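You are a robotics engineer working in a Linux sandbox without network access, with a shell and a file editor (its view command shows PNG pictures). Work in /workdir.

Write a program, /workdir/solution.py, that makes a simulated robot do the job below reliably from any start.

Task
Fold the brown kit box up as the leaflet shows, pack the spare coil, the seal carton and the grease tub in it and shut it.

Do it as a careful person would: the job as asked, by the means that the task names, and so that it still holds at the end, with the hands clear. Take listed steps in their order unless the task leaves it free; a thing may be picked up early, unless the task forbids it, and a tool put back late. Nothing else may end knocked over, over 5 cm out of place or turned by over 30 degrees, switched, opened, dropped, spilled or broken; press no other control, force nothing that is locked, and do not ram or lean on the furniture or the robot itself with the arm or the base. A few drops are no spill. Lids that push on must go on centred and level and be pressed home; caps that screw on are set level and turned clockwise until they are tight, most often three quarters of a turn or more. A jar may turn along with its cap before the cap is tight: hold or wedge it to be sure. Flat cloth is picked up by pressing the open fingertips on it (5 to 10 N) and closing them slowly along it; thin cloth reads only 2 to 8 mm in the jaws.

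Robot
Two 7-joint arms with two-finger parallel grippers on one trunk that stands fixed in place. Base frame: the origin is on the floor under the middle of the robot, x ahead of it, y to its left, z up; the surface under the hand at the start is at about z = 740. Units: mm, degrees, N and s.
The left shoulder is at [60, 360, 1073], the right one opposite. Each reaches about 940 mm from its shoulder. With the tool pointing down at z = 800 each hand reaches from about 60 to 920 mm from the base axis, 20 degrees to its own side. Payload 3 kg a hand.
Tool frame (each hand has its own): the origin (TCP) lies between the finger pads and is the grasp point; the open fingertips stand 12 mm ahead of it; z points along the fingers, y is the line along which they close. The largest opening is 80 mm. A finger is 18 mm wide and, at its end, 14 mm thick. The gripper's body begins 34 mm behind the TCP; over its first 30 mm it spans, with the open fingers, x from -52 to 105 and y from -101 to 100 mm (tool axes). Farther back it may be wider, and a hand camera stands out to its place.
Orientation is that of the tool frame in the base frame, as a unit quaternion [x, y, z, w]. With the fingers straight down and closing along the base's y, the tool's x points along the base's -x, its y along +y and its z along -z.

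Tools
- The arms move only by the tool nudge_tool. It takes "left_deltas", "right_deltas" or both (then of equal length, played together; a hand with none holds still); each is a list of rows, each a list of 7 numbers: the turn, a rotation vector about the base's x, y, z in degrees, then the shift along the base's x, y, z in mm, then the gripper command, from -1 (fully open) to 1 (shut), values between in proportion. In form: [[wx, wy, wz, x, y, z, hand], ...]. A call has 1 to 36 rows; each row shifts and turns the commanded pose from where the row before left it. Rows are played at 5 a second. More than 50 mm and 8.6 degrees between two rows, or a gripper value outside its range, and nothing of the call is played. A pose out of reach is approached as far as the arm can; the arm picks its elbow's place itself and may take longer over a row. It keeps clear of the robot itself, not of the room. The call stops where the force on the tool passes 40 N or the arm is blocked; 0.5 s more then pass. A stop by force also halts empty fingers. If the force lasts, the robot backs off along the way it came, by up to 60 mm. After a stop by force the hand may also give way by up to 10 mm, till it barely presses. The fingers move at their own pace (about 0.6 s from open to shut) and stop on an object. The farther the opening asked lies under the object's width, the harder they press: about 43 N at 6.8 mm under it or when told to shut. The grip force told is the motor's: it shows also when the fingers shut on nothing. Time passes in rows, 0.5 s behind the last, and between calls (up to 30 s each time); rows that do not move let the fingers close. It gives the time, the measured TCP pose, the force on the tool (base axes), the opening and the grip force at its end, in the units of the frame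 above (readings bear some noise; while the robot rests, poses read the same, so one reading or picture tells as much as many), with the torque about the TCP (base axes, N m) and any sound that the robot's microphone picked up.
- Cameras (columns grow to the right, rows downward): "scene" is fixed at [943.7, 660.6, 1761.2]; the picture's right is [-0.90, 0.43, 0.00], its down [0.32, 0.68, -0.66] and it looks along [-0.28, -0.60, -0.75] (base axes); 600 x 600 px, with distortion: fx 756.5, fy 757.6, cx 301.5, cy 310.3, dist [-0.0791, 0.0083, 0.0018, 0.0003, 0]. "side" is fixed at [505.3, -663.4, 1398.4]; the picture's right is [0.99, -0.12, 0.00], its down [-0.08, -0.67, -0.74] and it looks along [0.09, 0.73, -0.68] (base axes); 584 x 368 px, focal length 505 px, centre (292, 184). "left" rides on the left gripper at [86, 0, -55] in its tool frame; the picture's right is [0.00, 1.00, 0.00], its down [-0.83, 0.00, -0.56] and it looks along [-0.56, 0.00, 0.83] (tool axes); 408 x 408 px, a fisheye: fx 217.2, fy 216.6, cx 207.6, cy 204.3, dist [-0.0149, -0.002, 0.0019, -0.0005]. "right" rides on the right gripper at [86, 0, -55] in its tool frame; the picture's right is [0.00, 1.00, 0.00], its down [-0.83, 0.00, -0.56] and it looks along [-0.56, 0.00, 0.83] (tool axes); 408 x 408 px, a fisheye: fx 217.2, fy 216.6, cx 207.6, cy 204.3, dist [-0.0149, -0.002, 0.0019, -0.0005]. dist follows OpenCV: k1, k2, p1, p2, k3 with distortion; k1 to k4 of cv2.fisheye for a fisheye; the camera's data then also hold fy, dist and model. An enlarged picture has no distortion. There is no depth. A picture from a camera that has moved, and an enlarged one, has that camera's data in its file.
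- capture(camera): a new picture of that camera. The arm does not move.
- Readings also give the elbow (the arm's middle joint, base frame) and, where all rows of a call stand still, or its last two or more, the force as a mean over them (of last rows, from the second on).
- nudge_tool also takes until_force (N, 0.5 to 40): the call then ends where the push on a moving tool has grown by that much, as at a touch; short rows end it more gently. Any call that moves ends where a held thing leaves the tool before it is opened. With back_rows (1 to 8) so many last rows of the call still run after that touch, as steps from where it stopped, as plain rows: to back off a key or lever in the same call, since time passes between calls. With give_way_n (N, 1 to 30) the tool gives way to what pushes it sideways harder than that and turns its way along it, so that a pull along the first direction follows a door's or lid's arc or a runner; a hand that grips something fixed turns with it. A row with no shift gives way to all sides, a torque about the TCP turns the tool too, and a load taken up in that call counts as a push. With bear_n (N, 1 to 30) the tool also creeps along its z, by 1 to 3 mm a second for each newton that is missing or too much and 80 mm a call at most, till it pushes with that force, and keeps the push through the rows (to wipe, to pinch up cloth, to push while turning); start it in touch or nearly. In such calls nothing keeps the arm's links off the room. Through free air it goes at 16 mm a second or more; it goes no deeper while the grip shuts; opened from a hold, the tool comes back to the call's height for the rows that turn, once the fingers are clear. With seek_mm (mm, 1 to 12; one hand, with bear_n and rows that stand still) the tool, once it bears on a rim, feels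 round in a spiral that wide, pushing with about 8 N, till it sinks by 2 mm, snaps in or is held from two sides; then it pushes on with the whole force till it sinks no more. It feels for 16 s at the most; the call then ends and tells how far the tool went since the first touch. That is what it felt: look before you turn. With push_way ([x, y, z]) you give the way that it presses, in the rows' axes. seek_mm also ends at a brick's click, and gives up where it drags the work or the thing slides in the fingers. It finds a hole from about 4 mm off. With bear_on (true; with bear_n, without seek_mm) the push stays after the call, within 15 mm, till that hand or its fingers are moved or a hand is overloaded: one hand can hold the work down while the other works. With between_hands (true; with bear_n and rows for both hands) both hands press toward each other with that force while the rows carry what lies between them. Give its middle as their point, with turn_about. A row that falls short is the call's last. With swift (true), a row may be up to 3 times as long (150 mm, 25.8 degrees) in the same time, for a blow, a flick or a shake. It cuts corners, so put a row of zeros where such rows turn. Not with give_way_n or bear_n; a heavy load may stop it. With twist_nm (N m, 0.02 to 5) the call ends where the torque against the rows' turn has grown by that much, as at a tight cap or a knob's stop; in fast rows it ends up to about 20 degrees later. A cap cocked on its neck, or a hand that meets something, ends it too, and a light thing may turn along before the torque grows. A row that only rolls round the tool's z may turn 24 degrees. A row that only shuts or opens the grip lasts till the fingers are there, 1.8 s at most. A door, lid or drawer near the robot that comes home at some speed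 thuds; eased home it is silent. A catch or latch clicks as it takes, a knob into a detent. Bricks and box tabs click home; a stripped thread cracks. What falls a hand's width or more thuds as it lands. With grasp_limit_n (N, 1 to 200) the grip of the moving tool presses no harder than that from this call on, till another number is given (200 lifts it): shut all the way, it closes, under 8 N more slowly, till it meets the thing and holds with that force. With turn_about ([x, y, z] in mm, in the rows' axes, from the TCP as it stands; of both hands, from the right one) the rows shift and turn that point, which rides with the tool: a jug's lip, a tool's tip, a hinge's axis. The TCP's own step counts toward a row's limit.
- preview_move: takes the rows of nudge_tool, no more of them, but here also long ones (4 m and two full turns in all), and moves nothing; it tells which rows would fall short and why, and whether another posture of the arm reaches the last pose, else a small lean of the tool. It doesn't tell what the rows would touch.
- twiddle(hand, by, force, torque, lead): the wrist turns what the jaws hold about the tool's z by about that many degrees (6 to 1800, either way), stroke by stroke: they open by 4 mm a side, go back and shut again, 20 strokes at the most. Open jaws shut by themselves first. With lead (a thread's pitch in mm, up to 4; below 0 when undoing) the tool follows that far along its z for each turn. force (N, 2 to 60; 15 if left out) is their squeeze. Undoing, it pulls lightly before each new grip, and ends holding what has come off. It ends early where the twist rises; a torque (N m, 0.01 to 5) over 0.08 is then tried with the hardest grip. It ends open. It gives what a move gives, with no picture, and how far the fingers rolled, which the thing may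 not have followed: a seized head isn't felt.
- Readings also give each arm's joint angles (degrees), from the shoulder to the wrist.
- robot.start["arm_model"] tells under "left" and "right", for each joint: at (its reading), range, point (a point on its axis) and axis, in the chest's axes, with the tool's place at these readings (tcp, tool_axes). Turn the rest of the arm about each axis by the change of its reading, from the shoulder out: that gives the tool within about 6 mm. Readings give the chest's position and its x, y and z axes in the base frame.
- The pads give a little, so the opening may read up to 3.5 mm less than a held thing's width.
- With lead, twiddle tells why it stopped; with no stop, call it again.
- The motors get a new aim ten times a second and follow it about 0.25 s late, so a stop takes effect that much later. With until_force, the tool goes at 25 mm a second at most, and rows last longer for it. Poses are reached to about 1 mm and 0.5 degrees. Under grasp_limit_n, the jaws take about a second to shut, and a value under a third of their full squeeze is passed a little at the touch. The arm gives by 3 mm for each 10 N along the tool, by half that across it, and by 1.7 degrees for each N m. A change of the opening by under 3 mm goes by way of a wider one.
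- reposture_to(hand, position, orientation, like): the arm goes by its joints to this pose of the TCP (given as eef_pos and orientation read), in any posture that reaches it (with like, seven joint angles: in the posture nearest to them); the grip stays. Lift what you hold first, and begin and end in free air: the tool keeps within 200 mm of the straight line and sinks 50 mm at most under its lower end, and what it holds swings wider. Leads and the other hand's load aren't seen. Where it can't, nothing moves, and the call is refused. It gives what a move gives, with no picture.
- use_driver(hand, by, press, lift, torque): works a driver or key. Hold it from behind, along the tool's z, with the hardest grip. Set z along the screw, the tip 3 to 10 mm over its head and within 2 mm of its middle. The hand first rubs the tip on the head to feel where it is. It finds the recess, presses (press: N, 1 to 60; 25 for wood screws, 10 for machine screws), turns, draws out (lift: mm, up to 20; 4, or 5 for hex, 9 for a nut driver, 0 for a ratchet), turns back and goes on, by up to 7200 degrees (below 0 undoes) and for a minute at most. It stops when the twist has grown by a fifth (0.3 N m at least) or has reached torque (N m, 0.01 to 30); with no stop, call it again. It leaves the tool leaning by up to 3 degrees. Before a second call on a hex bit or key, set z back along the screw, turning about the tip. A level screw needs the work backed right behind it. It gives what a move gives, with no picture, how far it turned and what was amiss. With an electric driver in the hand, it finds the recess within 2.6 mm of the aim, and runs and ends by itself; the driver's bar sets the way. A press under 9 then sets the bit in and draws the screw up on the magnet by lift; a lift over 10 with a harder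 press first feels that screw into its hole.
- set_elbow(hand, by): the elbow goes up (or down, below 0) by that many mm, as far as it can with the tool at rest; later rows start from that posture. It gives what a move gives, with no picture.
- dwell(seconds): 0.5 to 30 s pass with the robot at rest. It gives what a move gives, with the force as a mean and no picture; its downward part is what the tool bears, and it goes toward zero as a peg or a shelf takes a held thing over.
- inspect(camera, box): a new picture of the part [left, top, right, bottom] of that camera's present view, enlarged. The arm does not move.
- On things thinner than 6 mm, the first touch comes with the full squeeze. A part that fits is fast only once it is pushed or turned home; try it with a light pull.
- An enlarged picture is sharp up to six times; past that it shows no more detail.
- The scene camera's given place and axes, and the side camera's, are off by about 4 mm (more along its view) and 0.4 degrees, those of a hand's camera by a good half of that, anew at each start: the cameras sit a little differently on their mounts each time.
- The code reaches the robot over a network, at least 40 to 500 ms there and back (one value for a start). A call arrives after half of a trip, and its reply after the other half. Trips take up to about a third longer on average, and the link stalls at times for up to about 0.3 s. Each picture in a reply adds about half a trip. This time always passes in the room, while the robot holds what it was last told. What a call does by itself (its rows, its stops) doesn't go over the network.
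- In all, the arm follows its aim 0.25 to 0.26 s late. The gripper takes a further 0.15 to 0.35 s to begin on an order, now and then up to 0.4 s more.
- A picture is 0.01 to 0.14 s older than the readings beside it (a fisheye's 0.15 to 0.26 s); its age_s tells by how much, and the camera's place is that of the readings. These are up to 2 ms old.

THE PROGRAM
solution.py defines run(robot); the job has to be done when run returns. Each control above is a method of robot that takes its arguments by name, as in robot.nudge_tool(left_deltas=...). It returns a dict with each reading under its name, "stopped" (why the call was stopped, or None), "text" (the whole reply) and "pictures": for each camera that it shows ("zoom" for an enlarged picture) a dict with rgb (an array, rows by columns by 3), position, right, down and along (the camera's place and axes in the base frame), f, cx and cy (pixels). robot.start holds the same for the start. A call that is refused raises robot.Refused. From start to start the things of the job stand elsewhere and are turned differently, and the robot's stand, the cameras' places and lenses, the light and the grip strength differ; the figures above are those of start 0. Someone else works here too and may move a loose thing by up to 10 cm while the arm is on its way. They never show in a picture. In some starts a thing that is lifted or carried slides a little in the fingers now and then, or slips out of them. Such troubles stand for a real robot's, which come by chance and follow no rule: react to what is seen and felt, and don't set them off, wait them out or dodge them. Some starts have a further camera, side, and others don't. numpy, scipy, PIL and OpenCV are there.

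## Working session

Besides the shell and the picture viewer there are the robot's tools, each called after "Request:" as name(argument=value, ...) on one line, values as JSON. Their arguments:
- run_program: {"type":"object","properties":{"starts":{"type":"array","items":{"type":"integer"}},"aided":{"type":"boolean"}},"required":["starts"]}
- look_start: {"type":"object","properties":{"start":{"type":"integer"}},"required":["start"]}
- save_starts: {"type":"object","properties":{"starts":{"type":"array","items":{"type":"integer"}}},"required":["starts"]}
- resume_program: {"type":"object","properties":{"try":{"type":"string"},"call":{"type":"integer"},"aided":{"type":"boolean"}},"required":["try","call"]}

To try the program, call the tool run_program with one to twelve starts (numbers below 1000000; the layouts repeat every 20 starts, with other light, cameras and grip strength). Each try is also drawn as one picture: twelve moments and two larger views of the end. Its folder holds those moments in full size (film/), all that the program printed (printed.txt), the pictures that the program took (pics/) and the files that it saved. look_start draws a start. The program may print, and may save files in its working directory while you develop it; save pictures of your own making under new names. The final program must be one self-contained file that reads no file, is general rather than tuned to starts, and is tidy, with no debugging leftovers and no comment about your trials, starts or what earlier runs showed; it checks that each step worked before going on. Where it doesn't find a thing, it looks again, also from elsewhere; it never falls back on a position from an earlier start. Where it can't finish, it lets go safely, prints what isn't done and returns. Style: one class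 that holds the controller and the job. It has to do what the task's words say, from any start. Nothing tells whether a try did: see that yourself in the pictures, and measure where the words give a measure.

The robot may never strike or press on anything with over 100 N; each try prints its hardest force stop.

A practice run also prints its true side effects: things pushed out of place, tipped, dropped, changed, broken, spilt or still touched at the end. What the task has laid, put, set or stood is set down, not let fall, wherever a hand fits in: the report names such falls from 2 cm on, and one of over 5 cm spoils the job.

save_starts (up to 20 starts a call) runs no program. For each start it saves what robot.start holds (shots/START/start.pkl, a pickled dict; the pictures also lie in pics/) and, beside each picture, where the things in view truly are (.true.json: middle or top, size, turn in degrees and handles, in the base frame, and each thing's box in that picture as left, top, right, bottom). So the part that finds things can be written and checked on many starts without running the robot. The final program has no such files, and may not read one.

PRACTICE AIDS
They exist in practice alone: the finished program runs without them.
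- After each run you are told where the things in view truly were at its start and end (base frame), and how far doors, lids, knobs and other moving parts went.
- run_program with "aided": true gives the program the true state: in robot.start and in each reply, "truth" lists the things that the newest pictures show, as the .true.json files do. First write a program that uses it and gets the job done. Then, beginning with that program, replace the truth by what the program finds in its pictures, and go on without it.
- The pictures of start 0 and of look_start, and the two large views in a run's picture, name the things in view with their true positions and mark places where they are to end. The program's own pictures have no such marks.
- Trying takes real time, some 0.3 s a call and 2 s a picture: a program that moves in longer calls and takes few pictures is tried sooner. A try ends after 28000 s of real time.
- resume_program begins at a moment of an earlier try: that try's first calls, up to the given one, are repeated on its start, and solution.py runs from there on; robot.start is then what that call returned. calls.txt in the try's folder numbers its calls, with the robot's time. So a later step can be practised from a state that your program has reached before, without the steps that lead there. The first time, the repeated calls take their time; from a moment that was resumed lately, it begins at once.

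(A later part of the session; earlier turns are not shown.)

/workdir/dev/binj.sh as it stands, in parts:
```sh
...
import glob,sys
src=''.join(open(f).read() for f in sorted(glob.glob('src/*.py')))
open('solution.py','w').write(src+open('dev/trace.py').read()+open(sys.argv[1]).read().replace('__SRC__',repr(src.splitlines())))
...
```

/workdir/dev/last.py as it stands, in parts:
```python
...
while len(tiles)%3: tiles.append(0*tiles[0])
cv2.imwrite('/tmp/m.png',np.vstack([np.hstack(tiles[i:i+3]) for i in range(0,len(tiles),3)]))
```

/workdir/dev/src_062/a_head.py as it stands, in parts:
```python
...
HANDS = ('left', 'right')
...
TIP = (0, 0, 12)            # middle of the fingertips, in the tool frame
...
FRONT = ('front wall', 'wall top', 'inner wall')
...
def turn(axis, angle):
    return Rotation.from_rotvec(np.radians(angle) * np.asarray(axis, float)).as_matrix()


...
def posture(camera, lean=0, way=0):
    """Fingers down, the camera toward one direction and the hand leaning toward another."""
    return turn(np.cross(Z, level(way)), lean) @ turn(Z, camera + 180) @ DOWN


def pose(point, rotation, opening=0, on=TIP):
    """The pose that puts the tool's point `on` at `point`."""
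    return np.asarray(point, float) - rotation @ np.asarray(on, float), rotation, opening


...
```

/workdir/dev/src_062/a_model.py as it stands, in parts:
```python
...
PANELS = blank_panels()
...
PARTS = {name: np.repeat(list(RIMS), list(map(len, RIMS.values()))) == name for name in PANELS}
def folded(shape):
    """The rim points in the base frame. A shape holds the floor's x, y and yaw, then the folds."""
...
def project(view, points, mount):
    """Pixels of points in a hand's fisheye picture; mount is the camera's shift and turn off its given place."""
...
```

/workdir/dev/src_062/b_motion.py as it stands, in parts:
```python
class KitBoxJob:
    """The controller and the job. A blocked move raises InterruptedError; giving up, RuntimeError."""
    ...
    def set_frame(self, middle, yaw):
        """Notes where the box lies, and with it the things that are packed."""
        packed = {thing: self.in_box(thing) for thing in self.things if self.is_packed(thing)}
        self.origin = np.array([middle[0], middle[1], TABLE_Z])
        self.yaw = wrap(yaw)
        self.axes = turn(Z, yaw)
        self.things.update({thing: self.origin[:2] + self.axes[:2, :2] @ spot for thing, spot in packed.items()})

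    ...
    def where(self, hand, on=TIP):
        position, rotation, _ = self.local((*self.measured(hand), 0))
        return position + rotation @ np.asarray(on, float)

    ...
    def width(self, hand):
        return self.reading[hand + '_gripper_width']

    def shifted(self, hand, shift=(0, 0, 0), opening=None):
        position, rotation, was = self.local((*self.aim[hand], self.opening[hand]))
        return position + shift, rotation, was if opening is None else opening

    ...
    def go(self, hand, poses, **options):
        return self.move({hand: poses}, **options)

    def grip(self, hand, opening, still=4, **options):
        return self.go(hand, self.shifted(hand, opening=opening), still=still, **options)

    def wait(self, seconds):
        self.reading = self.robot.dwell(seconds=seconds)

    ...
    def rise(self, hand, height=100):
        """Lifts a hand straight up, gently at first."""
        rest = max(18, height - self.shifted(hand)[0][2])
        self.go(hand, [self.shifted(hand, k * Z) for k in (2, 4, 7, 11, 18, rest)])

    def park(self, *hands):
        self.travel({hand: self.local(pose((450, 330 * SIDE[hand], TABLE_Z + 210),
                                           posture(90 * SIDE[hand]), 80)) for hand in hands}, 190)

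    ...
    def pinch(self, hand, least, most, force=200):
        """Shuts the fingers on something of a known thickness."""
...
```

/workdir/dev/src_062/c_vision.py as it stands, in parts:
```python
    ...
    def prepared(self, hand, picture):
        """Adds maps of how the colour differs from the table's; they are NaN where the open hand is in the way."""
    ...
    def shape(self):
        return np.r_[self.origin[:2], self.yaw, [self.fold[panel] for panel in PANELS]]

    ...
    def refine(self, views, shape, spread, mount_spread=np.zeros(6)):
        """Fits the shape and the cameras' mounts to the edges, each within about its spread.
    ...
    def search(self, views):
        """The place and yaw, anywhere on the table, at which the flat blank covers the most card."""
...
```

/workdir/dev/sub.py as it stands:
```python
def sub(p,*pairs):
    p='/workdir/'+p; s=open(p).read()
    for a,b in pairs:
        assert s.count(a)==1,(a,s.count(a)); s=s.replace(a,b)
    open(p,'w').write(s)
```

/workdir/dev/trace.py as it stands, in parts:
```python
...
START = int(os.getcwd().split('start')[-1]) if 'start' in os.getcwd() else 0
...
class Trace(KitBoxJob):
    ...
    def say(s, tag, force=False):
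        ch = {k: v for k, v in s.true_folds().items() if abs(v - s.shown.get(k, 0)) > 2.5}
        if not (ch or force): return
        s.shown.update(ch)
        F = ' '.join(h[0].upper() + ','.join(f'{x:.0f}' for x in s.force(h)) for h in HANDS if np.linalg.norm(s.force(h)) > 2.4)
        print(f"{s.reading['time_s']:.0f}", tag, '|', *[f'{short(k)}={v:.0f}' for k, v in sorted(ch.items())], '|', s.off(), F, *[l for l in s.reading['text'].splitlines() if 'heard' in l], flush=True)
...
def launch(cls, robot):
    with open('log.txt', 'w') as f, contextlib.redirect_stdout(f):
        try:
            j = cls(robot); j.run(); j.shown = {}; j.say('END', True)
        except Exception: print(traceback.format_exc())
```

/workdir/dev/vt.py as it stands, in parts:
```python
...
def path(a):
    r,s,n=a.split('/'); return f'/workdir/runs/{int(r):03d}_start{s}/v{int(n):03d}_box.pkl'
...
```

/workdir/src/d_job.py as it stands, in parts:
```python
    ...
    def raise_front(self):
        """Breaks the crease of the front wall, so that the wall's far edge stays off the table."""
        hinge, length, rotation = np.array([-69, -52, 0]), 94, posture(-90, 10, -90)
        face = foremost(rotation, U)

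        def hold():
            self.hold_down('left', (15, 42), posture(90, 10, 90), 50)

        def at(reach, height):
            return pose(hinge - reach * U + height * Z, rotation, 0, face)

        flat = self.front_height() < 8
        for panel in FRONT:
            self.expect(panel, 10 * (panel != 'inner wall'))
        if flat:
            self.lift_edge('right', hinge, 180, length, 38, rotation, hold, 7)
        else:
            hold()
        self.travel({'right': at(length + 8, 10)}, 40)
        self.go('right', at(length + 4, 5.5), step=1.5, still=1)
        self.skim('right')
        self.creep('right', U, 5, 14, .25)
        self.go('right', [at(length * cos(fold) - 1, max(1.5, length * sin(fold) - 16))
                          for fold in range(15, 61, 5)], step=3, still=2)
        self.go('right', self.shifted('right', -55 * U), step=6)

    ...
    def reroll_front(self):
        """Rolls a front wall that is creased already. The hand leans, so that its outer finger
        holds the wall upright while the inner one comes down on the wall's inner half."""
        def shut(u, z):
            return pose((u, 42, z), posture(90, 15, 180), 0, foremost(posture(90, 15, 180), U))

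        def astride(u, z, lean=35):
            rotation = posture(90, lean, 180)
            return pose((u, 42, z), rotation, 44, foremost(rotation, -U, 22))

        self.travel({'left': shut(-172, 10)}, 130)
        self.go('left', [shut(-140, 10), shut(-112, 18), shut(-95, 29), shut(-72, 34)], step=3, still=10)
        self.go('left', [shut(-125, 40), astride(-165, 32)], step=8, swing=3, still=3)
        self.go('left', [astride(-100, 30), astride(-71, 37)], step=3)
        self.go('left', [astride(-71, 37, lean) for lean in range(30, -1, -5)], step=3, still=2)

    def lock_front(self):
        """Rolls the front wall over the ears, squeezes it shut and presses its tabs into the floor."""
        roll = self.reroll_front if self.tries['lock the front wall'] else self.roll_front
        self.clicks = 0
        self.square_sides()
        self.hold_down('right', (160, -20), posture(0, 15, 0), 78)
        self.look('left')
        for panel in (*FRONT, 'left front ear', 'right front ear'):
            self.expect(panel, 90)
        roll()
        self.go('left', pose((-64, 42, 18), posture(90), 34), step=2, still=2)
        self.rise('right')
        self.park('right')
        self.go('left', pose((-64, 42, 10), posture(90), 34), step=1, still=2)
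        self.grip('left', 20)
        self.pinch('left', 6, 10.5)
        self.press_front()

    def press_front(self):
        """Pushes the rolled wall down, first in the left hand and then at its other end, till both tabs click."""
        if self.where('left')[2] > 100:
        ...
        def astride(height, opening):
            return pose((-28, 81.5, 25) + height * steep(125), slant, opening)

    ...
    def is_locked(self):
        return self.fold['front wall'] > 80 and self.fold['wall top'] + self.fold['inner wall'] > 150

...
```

```bash
cd /workdir/runs && for d in 445 446 447 448 449 450; do echo "=== $d"; awk '/## lock the front wall/{p=1} /## fold the back wall/{p=0} p' 064_start$d/log.txt | grep -v "press_front\|^reset\|square_sides\|  re \[\|lock_front:9[56][912]\|  grip w" | cut -c1-130 | head -36; done
```

```text
=== 445
749 ## lock the front wall @438,-61,0 sw-2,-2 | | d-1,-1,-0 
779    v24 n1 0.86 d-1,0,0
793 reroll_front:943 | fw=-0 iw=10 wt=38 | d3,0,0 L-14,2,11 R5,-0,16
798 reroll_front:943 | wt=78 | d3,0,0 L-5,1,12 R5,-1,17
803 reroll_front:943 | fw=35 iw=2 | d4,0,0 L-15,3,9 R7,-1,16
808 reroll_front:943 | fw=70 iw=-1 rfe=88 wt=100 | d4,0,0 L-11,7,25 R7,-0,16
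813 reroll_front:944 | fw=37 wt=56 | d4,0,0 R5,-1,17
823 reroll_front:945 | fw=64 iw=3 wt=79 | d3,0,0 R4,-1,17
827 reroll_front:945 | fw=80 wt=73 | d3,0,0 L-2,0,0 R4,-2,17
830 reroll_front:946 | fw=86 iw=12 wt=95 | d3,0,0 L0,1,4 R4,-2,17
835 lock_front:958 | fw=89 iw=55 lfe=90 wt=98 | d2,0,0 L3,-0,4 R0,-2,19
851 lock_front:963 | iw=109 wt=71 | d1,0,0 L-1,1,4
851   pinch w=9.0 g=30.3 | | d1,0,0 L-1,1,4
879 ~g release:420 left [16, 16, 99] [-64.  42.  52.] sw-14,-15
882 ~g release:422 left [12, 12, 99] [-64.  43.  97.] sw-7,-15
902    v25 n2 1.00 d-0,-0,0 fw=90/89 wt=92/81 iw=90/98 lfe=93/90 rfe=93/90
=== 446
630 ## lock the front wall @503,-1,2 sw1,2 | | d-1,0,0 
659    v20 n1 0.87 d-0,1,0
673 reroll_front:943 | fw=-0 iw=6 wt=33 | d4,-0,0 L-15,4,11 R7,-1,16
678 reroll_front:943 | iw=12 wt=75 | d5,-0,0 L-3,-3,8 R9,-2,16
683 reroll_front:943 | fw=14 iw=7 wt=100 | d5,1,-1 L-4,-2,1 R5,-0,17
688 reroll_front:943 | fw=39 iw=3 lfe=116 rfe=115 wt=116 | d5,1,-1 L-15,5,11 R7,-0,17
692 reroll_front:944 | fw=19 lfe=86 wt=66 | d5,1,-1 R7,-2,18
701 reroll_front:945 | fw=33 rfe=84 wt=106 | d4,1,-1 R5,-1,18
705 reroll_front:945 | fw=50 lfe=89 rfe=94 wt=110 | d4,1,-1 L-16,4,17 R6,-2,17
708 reroll_front:946 | fw=53 | d4,1,-1 L-11,0,13 R6,-1,17
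710 !m lock_front:958 stopped in row 2 (left hand): F at 40 N (the readings are from after the stop); the commanded pose is now th
712 release:422 | wt=66 | d29,-0,-2 
712 ~g release:422 left [24, 99, 99] [-52.  40.  98.] sw19,32
715 !m release:422 a hand falls short[165. -22. 109.]sw19,31 | ls=89 | d29,-0,-2 
717 release:422 | rs=89 | d29,-0,-2 
730 ?v v21 n2 0.96 d-1,1,-0 fw=28/27 wt=1/66 iw=71/2 lfe=85/84 rfe=83/84
730 ## lock the front wall AGAIN @534,0,0 sw1,1 | | d-1,1,-0 
760    v22 n1 0.83 d-0,0,0
773 reroll_front:943 | wt=71 | d-0,0,0 R-6,-3,22
779 reroll_front:943 | fw=27 wt=77 | d-0,0,0 R-5,-2,21
784 reroll_front:943 | fw=46 wt=67 | d1,1,0 L-8,-0,3 R-2,-2,20
789 reroll_front:943 | fw=83 lfe=89 rfe=89 | d2,1,-1 L-3,-2,1 R-1,-0,21
792 reroll_front:944 | fw=44 | d2,1,-1 R-1,-0,20
802 reroll_front:945 | fw=66 wt=79 | d2,1,-1 R-2,-1,21
805 reroll_front:945 | fw=86 wt=68 | d2,1,-1 L-3,1,1 R-1,-0,19
809 reroll_front:946 | iw=7 wt=97 | d2,1,-1 R-2,-1,20
814 lock_front:958 | fw=90 iw=52 | d2,1,-1 L3,0,3 R-2,-0,20
829 lock_front:963 | iw=108 wt=72 | d3,1,0 L0,-2,4
829   pinch w=9.1 g=35.9 | | d3,1,0 L0,-2,4
877 release:419 | iw=91 | d3,1,0 
884    v23 n2 1.00 d-1,0,-0 fw=89/89 wt=91/88 iw=90/91 lfe=81/90 rfe=93/90
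=== 447
914 ## lock the front wall @468,-8,2 sw-0,-0 | | d1,-0,-0 
943    v28 n1 0.86 d0,-0,0
956 reroll_front:943 | fw=-0 iw=8 wt=34 | d3,-1,0 L-14,3,9 R5,-1,16
961 reroll_front:943 | iw=13 wt=76 | d5,-1,0 L-3,1,10 R8,0,16
966 reroll_front:943 | fw=14 iw=8 wt=103 | d5,-1,0 L-5,-1,2 R7,-1,15
971 reroll_front:943 | fw=41 iw=2 lfe=117 rfe=117 wt=116 | d5,-1,0 L-14,3,11 R8,-0,14
975 reroll_front:944 | fw=19 lfe=85 wt=66 | d4,0,0 R5,-1,17
985 reroll_front:945 | fw=34 rfe=84 wt=104 | d4,0,0 R6,-0,17
988 reroll_front:945 | fw=53 wt=106 | d4,0,0 L-16,6,19 R7,-1,14
992 reroll_front:946 | fw=56 lfe=90 rfe=90 | d4,0,0 L-11,3,14 R6,-1,15
995 !m lock_front:958 stopped in row 7 (left hand): F at 42 N (the readings are from after the stop); the commanded pose is now th
997 release:422 | fw=30 wt=67 | d15,-1,-1 
997 ~g release:422 left [20, 99, 99] [-56.  42.  97.] sw14,12
1017 ?v v29 n2 0.95 d0,-1,-0 fw=29/30 wt=-0/66 iw=75/2 lfe=88/85 rfe=86/86
1017 ## lock the front wall AGAIN @486,-6,1 sw-0,-0 | | d0,-1,-0 
1048    v30 n1 0.82 d1,-0,-0
1061 reroll_front:943 | wt=75 | d1,-0,-0 R-5,-3,20
1066 reroll_front:943 | fw=30 | d1,-0,-0 R-6,-3,19
1072 reroll_front:943 | fw=46 wt=67 | d2,-0,-0 L-6,1,2 R-2,-1,17
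1077 reroll_front:943 | fw=83 ls=89 rfe=89 | d2,-0,-0 L-3,1,2 R-1,-2,17
1081 reroll_front:944 | fw=44 | d2,1,-0 R-2,-1,18
1090 reroll_front:945 | fw=68 wt=80 | d2,1,-0 R-2,-2,18
1093 reroll_front:945 | fw=86 lfe=89 wt=69 | d2,1,-0 L-3,1,1 R-1,-2,17
1097 reroll_front:946 | iw=8 wt=97 | d2,1,-0 L-0,-1,2 R-2,-1,18
1102 lock_front:958 | fw=90 iw=49 | d2,1,-0 L4,-0,4 R-1,-2,17
1117 lock_front:963 | iw=89 wt=77 | d-3,-2,-0 L-1,0,4
1120 lock_front:963 | iw=94 wt=74 | d-2,-2,-0 L-2,1,4
1126 lock_front:963 | iw=110 wt=70 | d1,-2,-0 L-0,1,4
1126   pinch w=8.9 g=36.4 | | d1,-2,-0 L-0,1,4
1179    v31 n2 1.00 d0,0,0 fw=89/89 wt=91/87 iw=90/92 lfe=93/90 rfe=93/90
=== 448
840 ## lock the front wall @511,-4,1 sw1,3 | | d-1,-1,0 
868    v30 n1 0.86 d-1,-0,1
884 roll_front:929 | fw=47 iw=8 wt=34 | d1,1,-0 L-2,2,0 R0,-1,18
884 !! INJECTED D w=33.3,78.1 | | d1,1,-0 L-2,2,0 R0,-1,18
886 release:422 | bw=-6 fl=13 fw=39 iw=4 l=6 wt=24 | d1,1,-0 L-3,0,1 R0,-1,17
890 release:422 | bw=0 fl=0 fw=21 iw=1 l=-0 wt=17 | d44,-1,-1 
906 ?v v31 n2 1.00 d0,-0,0 fw=20/21 wt=-0/17 iw=23/1 lfe=86/85 rfe=88/87
906 ## lock the front wall AGAIN @556,-5,-1 sw0,1 | | d0,-0,0 
935    v32 n1 0.86 d-1,-1,1
948 reroll_front:943 | fw=24 iw=4 wt=24 | d0,-0,1 L-4,2,2 R-4,-1,20
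954 reroll_front:943 | iw=12 wt=57 | d0,-0,1 L-3,1,3 R-3,-3,19
958 reroll_front:943 | fw=43 iw=5 wt=47 | d2,-1,1 L-13,2,10 R3,0,17
964 reroll_front:943 | fw=84 iw=-8 lfe=89 ls=89 wt=16 | d3,-1,1 L-6,4,27 R6,0,16
967 reroll_front:944 | fw=45 iw=2 lfe=85 wt=30 | d3,-1,1 R5,-1,17
977 reroll_front:945 | fw=89 lfe=90 wt=41 | d3,-1,1 L-2,-0,2 R4,-1,17
980 reroll_front:945 | iw=8 rfe=92 wt=55 | d3,-1,1 L-3,-1,2 R5,-1,16
983 reroll_front:946 | wt=93 | d3,-1,1 L0,-0,3 R5,-1,18
988 lock_front:958 | iw=49 wt=98 | d2,-1,1 L3,1,5 R1,-2,18
1003 lock_front:963 | iw=101 wt=71 | d0,-2,-0 L-2,-1,2
1006 lock_front:963 | iw=108 | d2,-2,-0 
1006   pinch w=9.3 g=28.3 | | d2,-2,-0 
1062    v33 n2 1.00 d-1,-0,-0 fw=89/89 wt=92/85 iw=90/94 lfe=93/90 rfe=93/90
=== 449
588 ## lock the front wall @453,1,-2 sw-2,-3 | | d0,1,0 
612    v21 n1 0.86 d0,1,0
628 roll_front:929 | fw=43 iw=9 wt=37 | d1,1,0 L-2,0,1 R-2,-1,20
628 !! INJECTED D w=33.5,77.7 | | d1,1,0 L-2,0,1 R-2,-1,20
630 release:422 | bw=-6 fl=13 fw=36 iw=5 l=6 wt=27 | d1,1,0 R-1,-1,19
632 release:422 | bw=0 fl=0 fw=18 iw=1 l=-0 wt=18 | d46,-0,-2 
635 release:422 | ls=89 | d46,-0,-2 
647 ?v v22 n2 1.00 d0,0,-0 fw=18/18 wt=1/18 iw=23/1 lfe=87/84 rfe=87/86
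647 ## lock the front wall AGAIN @501,-1,-4 sw0,0 | | d0,0,-0 
675    v23 n1 0.87 d0,1,0
688 reroll_front:943 | fw=6 iw=10 wt=38 | d2,1,0 L-6,-0,5 R-1,-2,18
692 reroll_front:943 | fw=20 wt=58 | d2,1,0 L-3,0,3 R-2,-1,20
696 reroll_front:943 | fw=38 iw=6 wt=51 | d4,1,0 L-13,3,8 R3,0,17
701 reroll_front:943 | fw=74 iw=2 lfe=88 rfe=88 wt=46 | d5,0,0 L-10,6,29 R7,-0,16
704 reroll_front:944 | fw=38 lfe=84 wt=30 | d5,0,0 R5,-1,18
712 reroll_front:945 | fw=79 iw=6 lfe=88 wt=53 | d5,0,0 L-1,-2,2 R5,-2,18
715 reroll_front:945 | fw=91 | d5,0,0 L-2,0,1 R5,-1,17
717 reroll_front:946 | iw=11 wt=92 | d5,0,0 L0,-1,3 R5,-2,18
721 lock_front:958 | iw=54 wt=98 | d4,0,0 L3,0,5 R2,-2,18
728 lock_front:960 | fw=88 iw=44 | d-9,-2,0 
735 lock_front:963 | iw=107 wt=74 | d4,-2,-1 L-1,1,6
735   pinch w=8.9 g=42.1 | | d4,-2,-1 L-1,1,6
786    v24 n2 1.00 d0,0,0 fw=90/89 wt=91/82 iw=90/96 lfe=93/90 rfe=93/90
=== 450
974 ## lock the front wall @528,-21,1 sw-2,-0 | | d-0,0,1 
1007    v30 n1 0.86 d-0,0,-0
1023 roll_front:929 | fw=44 iw=9 wt=38 | d0,1,-0 L-3,-1,1 R-3,-1,22
1031 roll_front:930 | fw=91 rfe=90 wt=47 | d0,1,-0 L-3,1,1 R-2,-1,21
1031 !! INJECTED E w=33.6,77.5 | | d0,1,-0 L-3,1,1 R-2,-1,21
1034 release:422 | bw=-4 fl=10 fw=86 iw=4 l=4 wt=30 | d0,1,-0 R-3,-1,22
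1044 release:422 | bw=-18 fl=23 fw=62 wt=26 | d12,1,-0 
1056 look:693 | bw=0 fl=0 fw=48 wt=23 | d-3,50,-10 
1056 ?v v31 n2 0.98 d-1,0,0 fw=50/48 wt=-3/23 iw=31/1 lfe=93/88 rfe=91/88
1056 ## lock the front wall AGAIN @527,29,-9 sw2,-0 | | d-1,0,0 
1072 hold_down:390 | l=-0 | d-1,0,0 
1087    v32 n1 0.85 d-0,0,0
1096 reroll_front:942 | fw=31 iw=8 wt=42 | d-0,0,0 L-2,-0,3 R-4,-4,22
1101 reroll_front:943 | fw=35 iw=11 wt=68 | d-0,0,0 L-1,1,4 R-3,-3,22
1107 reroll_front:943 | fw=65 iw=6 wt=58 | d-0,0,0 R-4,-5,22
1113 reroll_front:943 | fw=70 iw=3 wt=49 | d-0,0,0 R-4,-4,21
1118 reroll_front:943 | fw=86 wt=38 | d-0,1,0 L-3,-1,0 R-3,-2,21
1122 reroll_front:944 | fw=50 | d1,1,0 R-2,-2,21
1133 reroll_front:945 | fw=87 wt=49 | d1,1,0 R-2,-2,20
1137 reroll_front:945 | fw=91 iw=6 wt=58 | d1,1,0 L-3,-0,1 R-2,-2,20
1140 reroll_front:946 | iw=9 wt=96 | d1,1,0 L2,-1,2 R-2,-3,21
1145 lock_front:958 | iw=48 wt=99 | d1,1,0 L3,1,4 R-1,-1,20
1155 lock_front:960 | iw=43 | d-9,-0,0 
1163 lock_front:963 | iw=108 wt=72 | d2,-2,0 L-1,0,4
1163   pinch w=8.8 g=29.9 | | d2,-2,0 L-1,0,4
1216 release:419 | iw=95 | d2,-1,0 
1224    v33 n2 0.99 d-0,0,0 fw=91/89 wt=92/84 iw=90/95 lfe=93/90 rfe=93/90
```

```bash
cd /workdir && cat > /tmp/fit388.py <<'E'
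import sys,json,cv2,numpy as np,glob
sys.path.insert(0,'dev')
src=''.join(open(f).read() for f in sorted(glob.glob('src/*.py')))
exec(src)
def load(n):
    d=json.load(open(f'runs/062_start425/pics/{n}.json')); d={k:(np.array(v) if isinstance(v,list) else v) for k,v in d.items()}
    d['rgb']=cv2.imread(f'runs/062_start425/pics/{n}.png')[:,:,::-1].copy(); return d
j=KitBoxJob.__new__(KitBoxJob); j.mount={h:np.zeros(6) for h in HANDS}; j.table_colour={}; j.things={}; j.unsure=set()
print(json.load(open('runs/062_start425/pics/388_left.json')).keys())
for h,n in (('left','002_left'),('right','003_right')): j.prepared(h,load(n))
views=[j.prepared('left',load('388_left')),j.prepared('right',load('389_right'))]
j.fold=dict.fromkeys(PANELS,0.); j.fold.update({p:87 for p in PANELS if 'side' in p or 'ear' in p}); j.fold.update({'front wall':50,'wall top':57,'inner wall':45})
j.set_frame((450,-58),-1)
sh=j.refine(views,j.shape(),np.r_[30,30,10,[6 if p=='front wall' else .01 for p in PANELS]])[1]; print(sh[:7])
rows=[]
for v in views:
    t=[]
    for iw in (None,30,45,65):
        im=cv2.resize(v['rgb'][:,:,::-1],None,fx=5,fy=5,interpolation=cv2.INTER_CUBIC); im=(255*(im/255.)**.7).astype('uint8')
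        s=sh.copy(); s[6]=iw or 45
        px=project(v,folded(s)[:,0],np.zeros(6)); c=(project(v,folded(sh)[:,0],np.zeros(6))[PARTS['front wall']].mean(0)*5).astype(int)
        if iw:
            for p in px[PARTS['inner wall']]: cv2.circle(im,tuple(((p+.5)*5).astype(int)),2,(255,0,0),-1)
        im=im[c[1]-260:c[1]+300,c[0]-170:c[0]+170].copy(); cv2.putText(im,str(iw),(4,20),0,.7,(0,0,255),2); t.append(im)
    rows.append(np.hstack(t))
cv2.imwrite('/tmp/m.png',np.vstack(rows))
E
python3 /tmp/fit388.py
```

```text
dict_keys(['position', 'right', 'down', 'along', 'f', 'cx', 'cy', 'fy', 'dist', 'model', 'age_s'])
[ 4.40702335e+02 -6.47040284e+01 -3.08981832e+00  8.01341760e-04
  4.47261025e+01  5.69999987e+01  4.50000284e+01]
```

View /tmp/m.png

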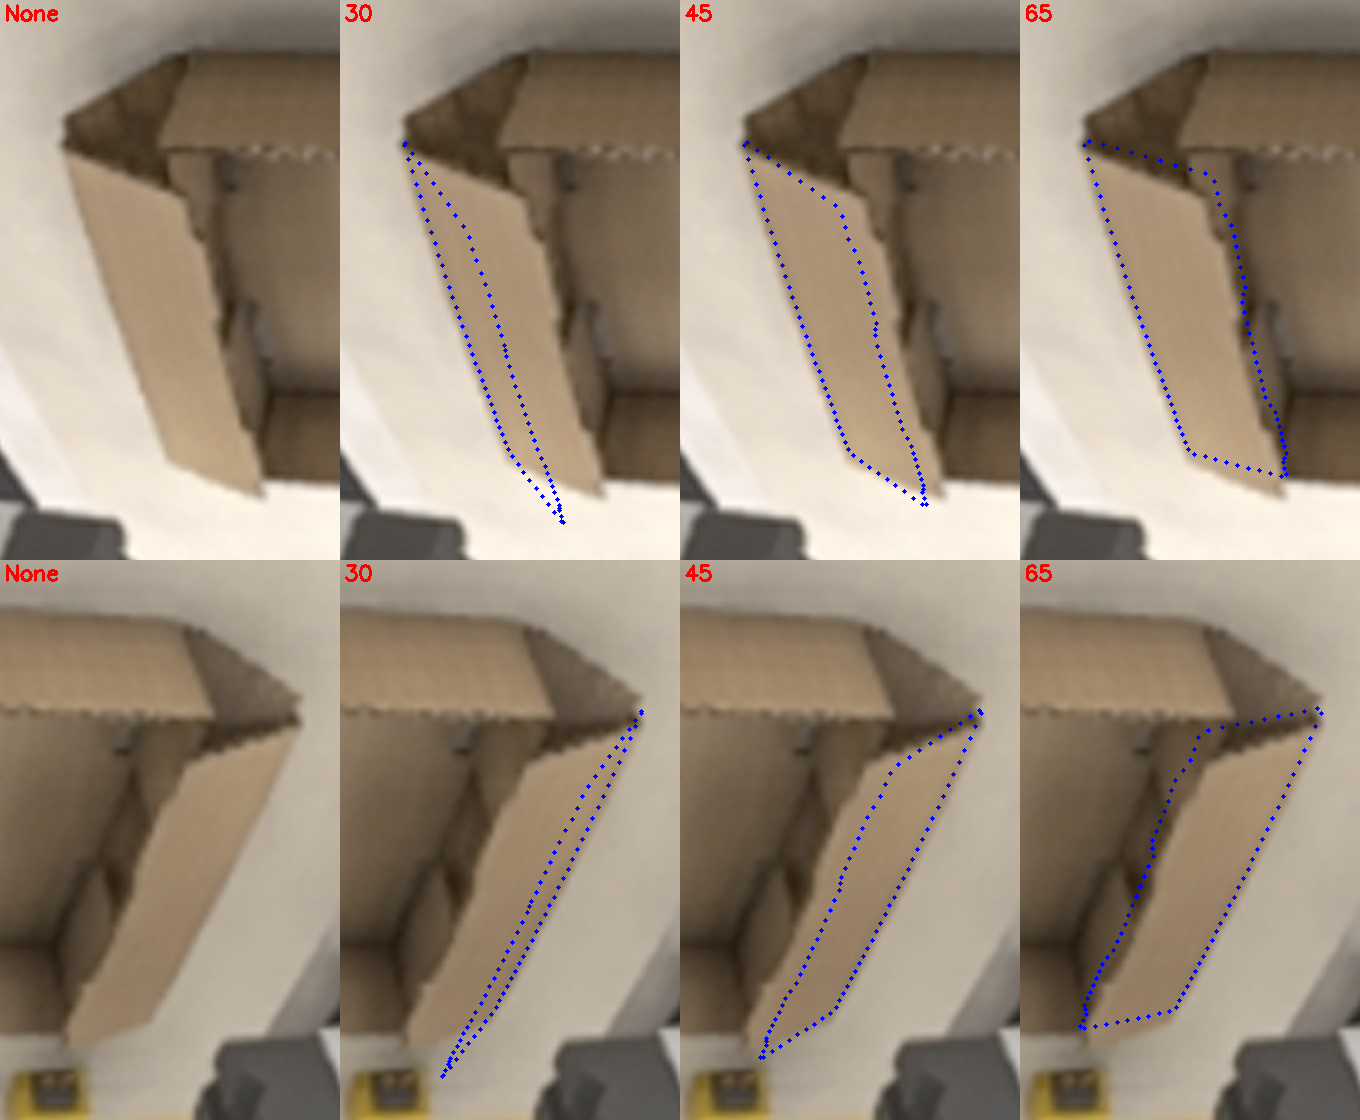

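```bash
cd /workdir && python3 - <<'E'
import sys,re,glob; sys.path.insert(0,'dev')
sums=[]
for f in glob.glob('runs/0[56]*/log.txt'):
    L=open(f).read().splitlines()
    for i,l in enumerate(L):
        if '## lock the front wall @' in l:
            for k in range(i-1,i-5,-1):
                m=re.search(r'v\d+ n2.*fw=(-?\d+)\S* wt=(-?\d+)\S* iw=(-?\d+)',L[k])
                if m: sums.append(sum(map(int,m.groups()))); break
print(sorted(sums))
from sub import sub
sub('src/d_job.py',
('''        self.go('left', [astride(-71, 37, lean) for lean in range(30, -1, -5)], step=3, still=2)
''','''        self.go('left', [astride(-71, 23 + .4 * lean, lean) for lean in range(30, 9, -5)], step=3, still=2)

    def squeeze_front(self):
        """Squeezes the rolled wall shut; afresh, and lower down, if its tabs stick on the floor."""
        for height in (10, 5, 5, 5):
            self.go('left', pose((-64, 42, height), posture(90), 34), step=1, still=2)
            self.grip('left', 20)
            self.grip('left', 0, 15)
            if self.width('left') < 10.5:
                break
        self.pinch('left', 6, 10.5)
        if height < 10:
            self.grip('left', 18)
            self.go('left', self.shifted('left', (10 - height) * Z), step=1, still=2)
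            self.pinch('left', 6, 10.5)
'''),
("self.reroll_front if self.tries['lock the front wall'] else","self.reroll_front if sum(self.fold[panel] for panel in FRONT) > 55 else"),
('''        self.rise('right')
        self.park('right')
        self.go('left', pose((-64, 42, 10), posture(90), 34), step=1, still=2)
        self.grip('left', 20)
        self.pinch('left', 6, 10.5)
        self.press_front()
''','''        try:
            self.rise('right')
            self.park('right')
            self.squeeze_front()
        except InterruptedError:
            self.grip('left', 80)       # else the wall springs open against the fingers and hangs on them
            raise
        self.press_front()
'''))
E
cat > dev/e5.py <<'E'
KIND = 'X' if START < 468 else 'B'
class T5(Trace):
    done = False
    def rep(s, tag): s.say(f"  {tag} w={s.width('left')} g={s.reading['left_grasp_force']:.0f} z={s.where('left')[2]:.0f}", True)
    def squeeze_front(s):
        if s.done: return super().squeeze_front()
        s.done = True
        def fresh(F, z):
            s.go('left', pose((-64, 42, z), posture(90), 34), step=1, still=2); s.grip('left', 20); s.grip('left', 0, 15, grasp_limit_n=F)
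        def wiggle(F):
            p, R, _ = s.shifted('left'); tip = p + R @ TIP
            s.go('left', [pose(tip + d, turn(V, a) @ R, 0) for a, d in ((-4, 0 * Z), (3, Z), (-4, -Z), (0, 0 * Z))], step=1, swing=1.5, still=3)
        if KIND == 'B':
            fresh(10 + 2 * (START % 4), 10); s.wait(28); s.rep('stall')
            if s.width('left') > 10.5:
                s.grip('left', 0, 1, grasp_limit_n=10); raise InterruptedError('INJECTED')
            return
        for F in (11, 14, 17, 20, 23, 26, 30, 200):
            for what in (('z10', 'wig', 'z5'), ('z10', 'z10', 'z5', 'wig'))[START % 2]:
                wiggle(F) if what == 'wig' else fresh(F, int(what[1:]))
                s.rep(f'F{F} {what}')
                if s.width('left') < 10.5:
                    s.grip('left', 18); s.go('left', pose((-64, 42, 10), posture(90), 18), step=1, still=2); s.rep('open'); s.pinch('left', 6, 10.5); s.rep('again'); return
    def fold_back_wall(s): raise RuntimeError('enough')
def run(robot): launch(T5, robot)
E
dev/build.sh dev/e5.py
```

```text
[19, 21, 21, 22, 23, 23, 23, 23, 23, 24, 24, 24, 24, 25, 25, 25, 25, 25, 25, 25, 25, 25, 25, 25, 25, 25, 25, 25, 25, 25, 26, 26, 26, 26, 26, 26, 26, 26, 26, 26, 26, 26, 26, 26, 26, 26, 27, 27, 27, 27, 27, 27, 27, 27, 28, 28, 28, 28, 28, 28, 28, 28, 28, 28, 28, 28, 28, 28, 28, 29, 29, 29, 29, 29, 29, 29, 29, 29, 29, 29, 29, 29, 29, 29, 30, 30, 30, 30, 30, 30, 30, 31, 31, 31]
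```

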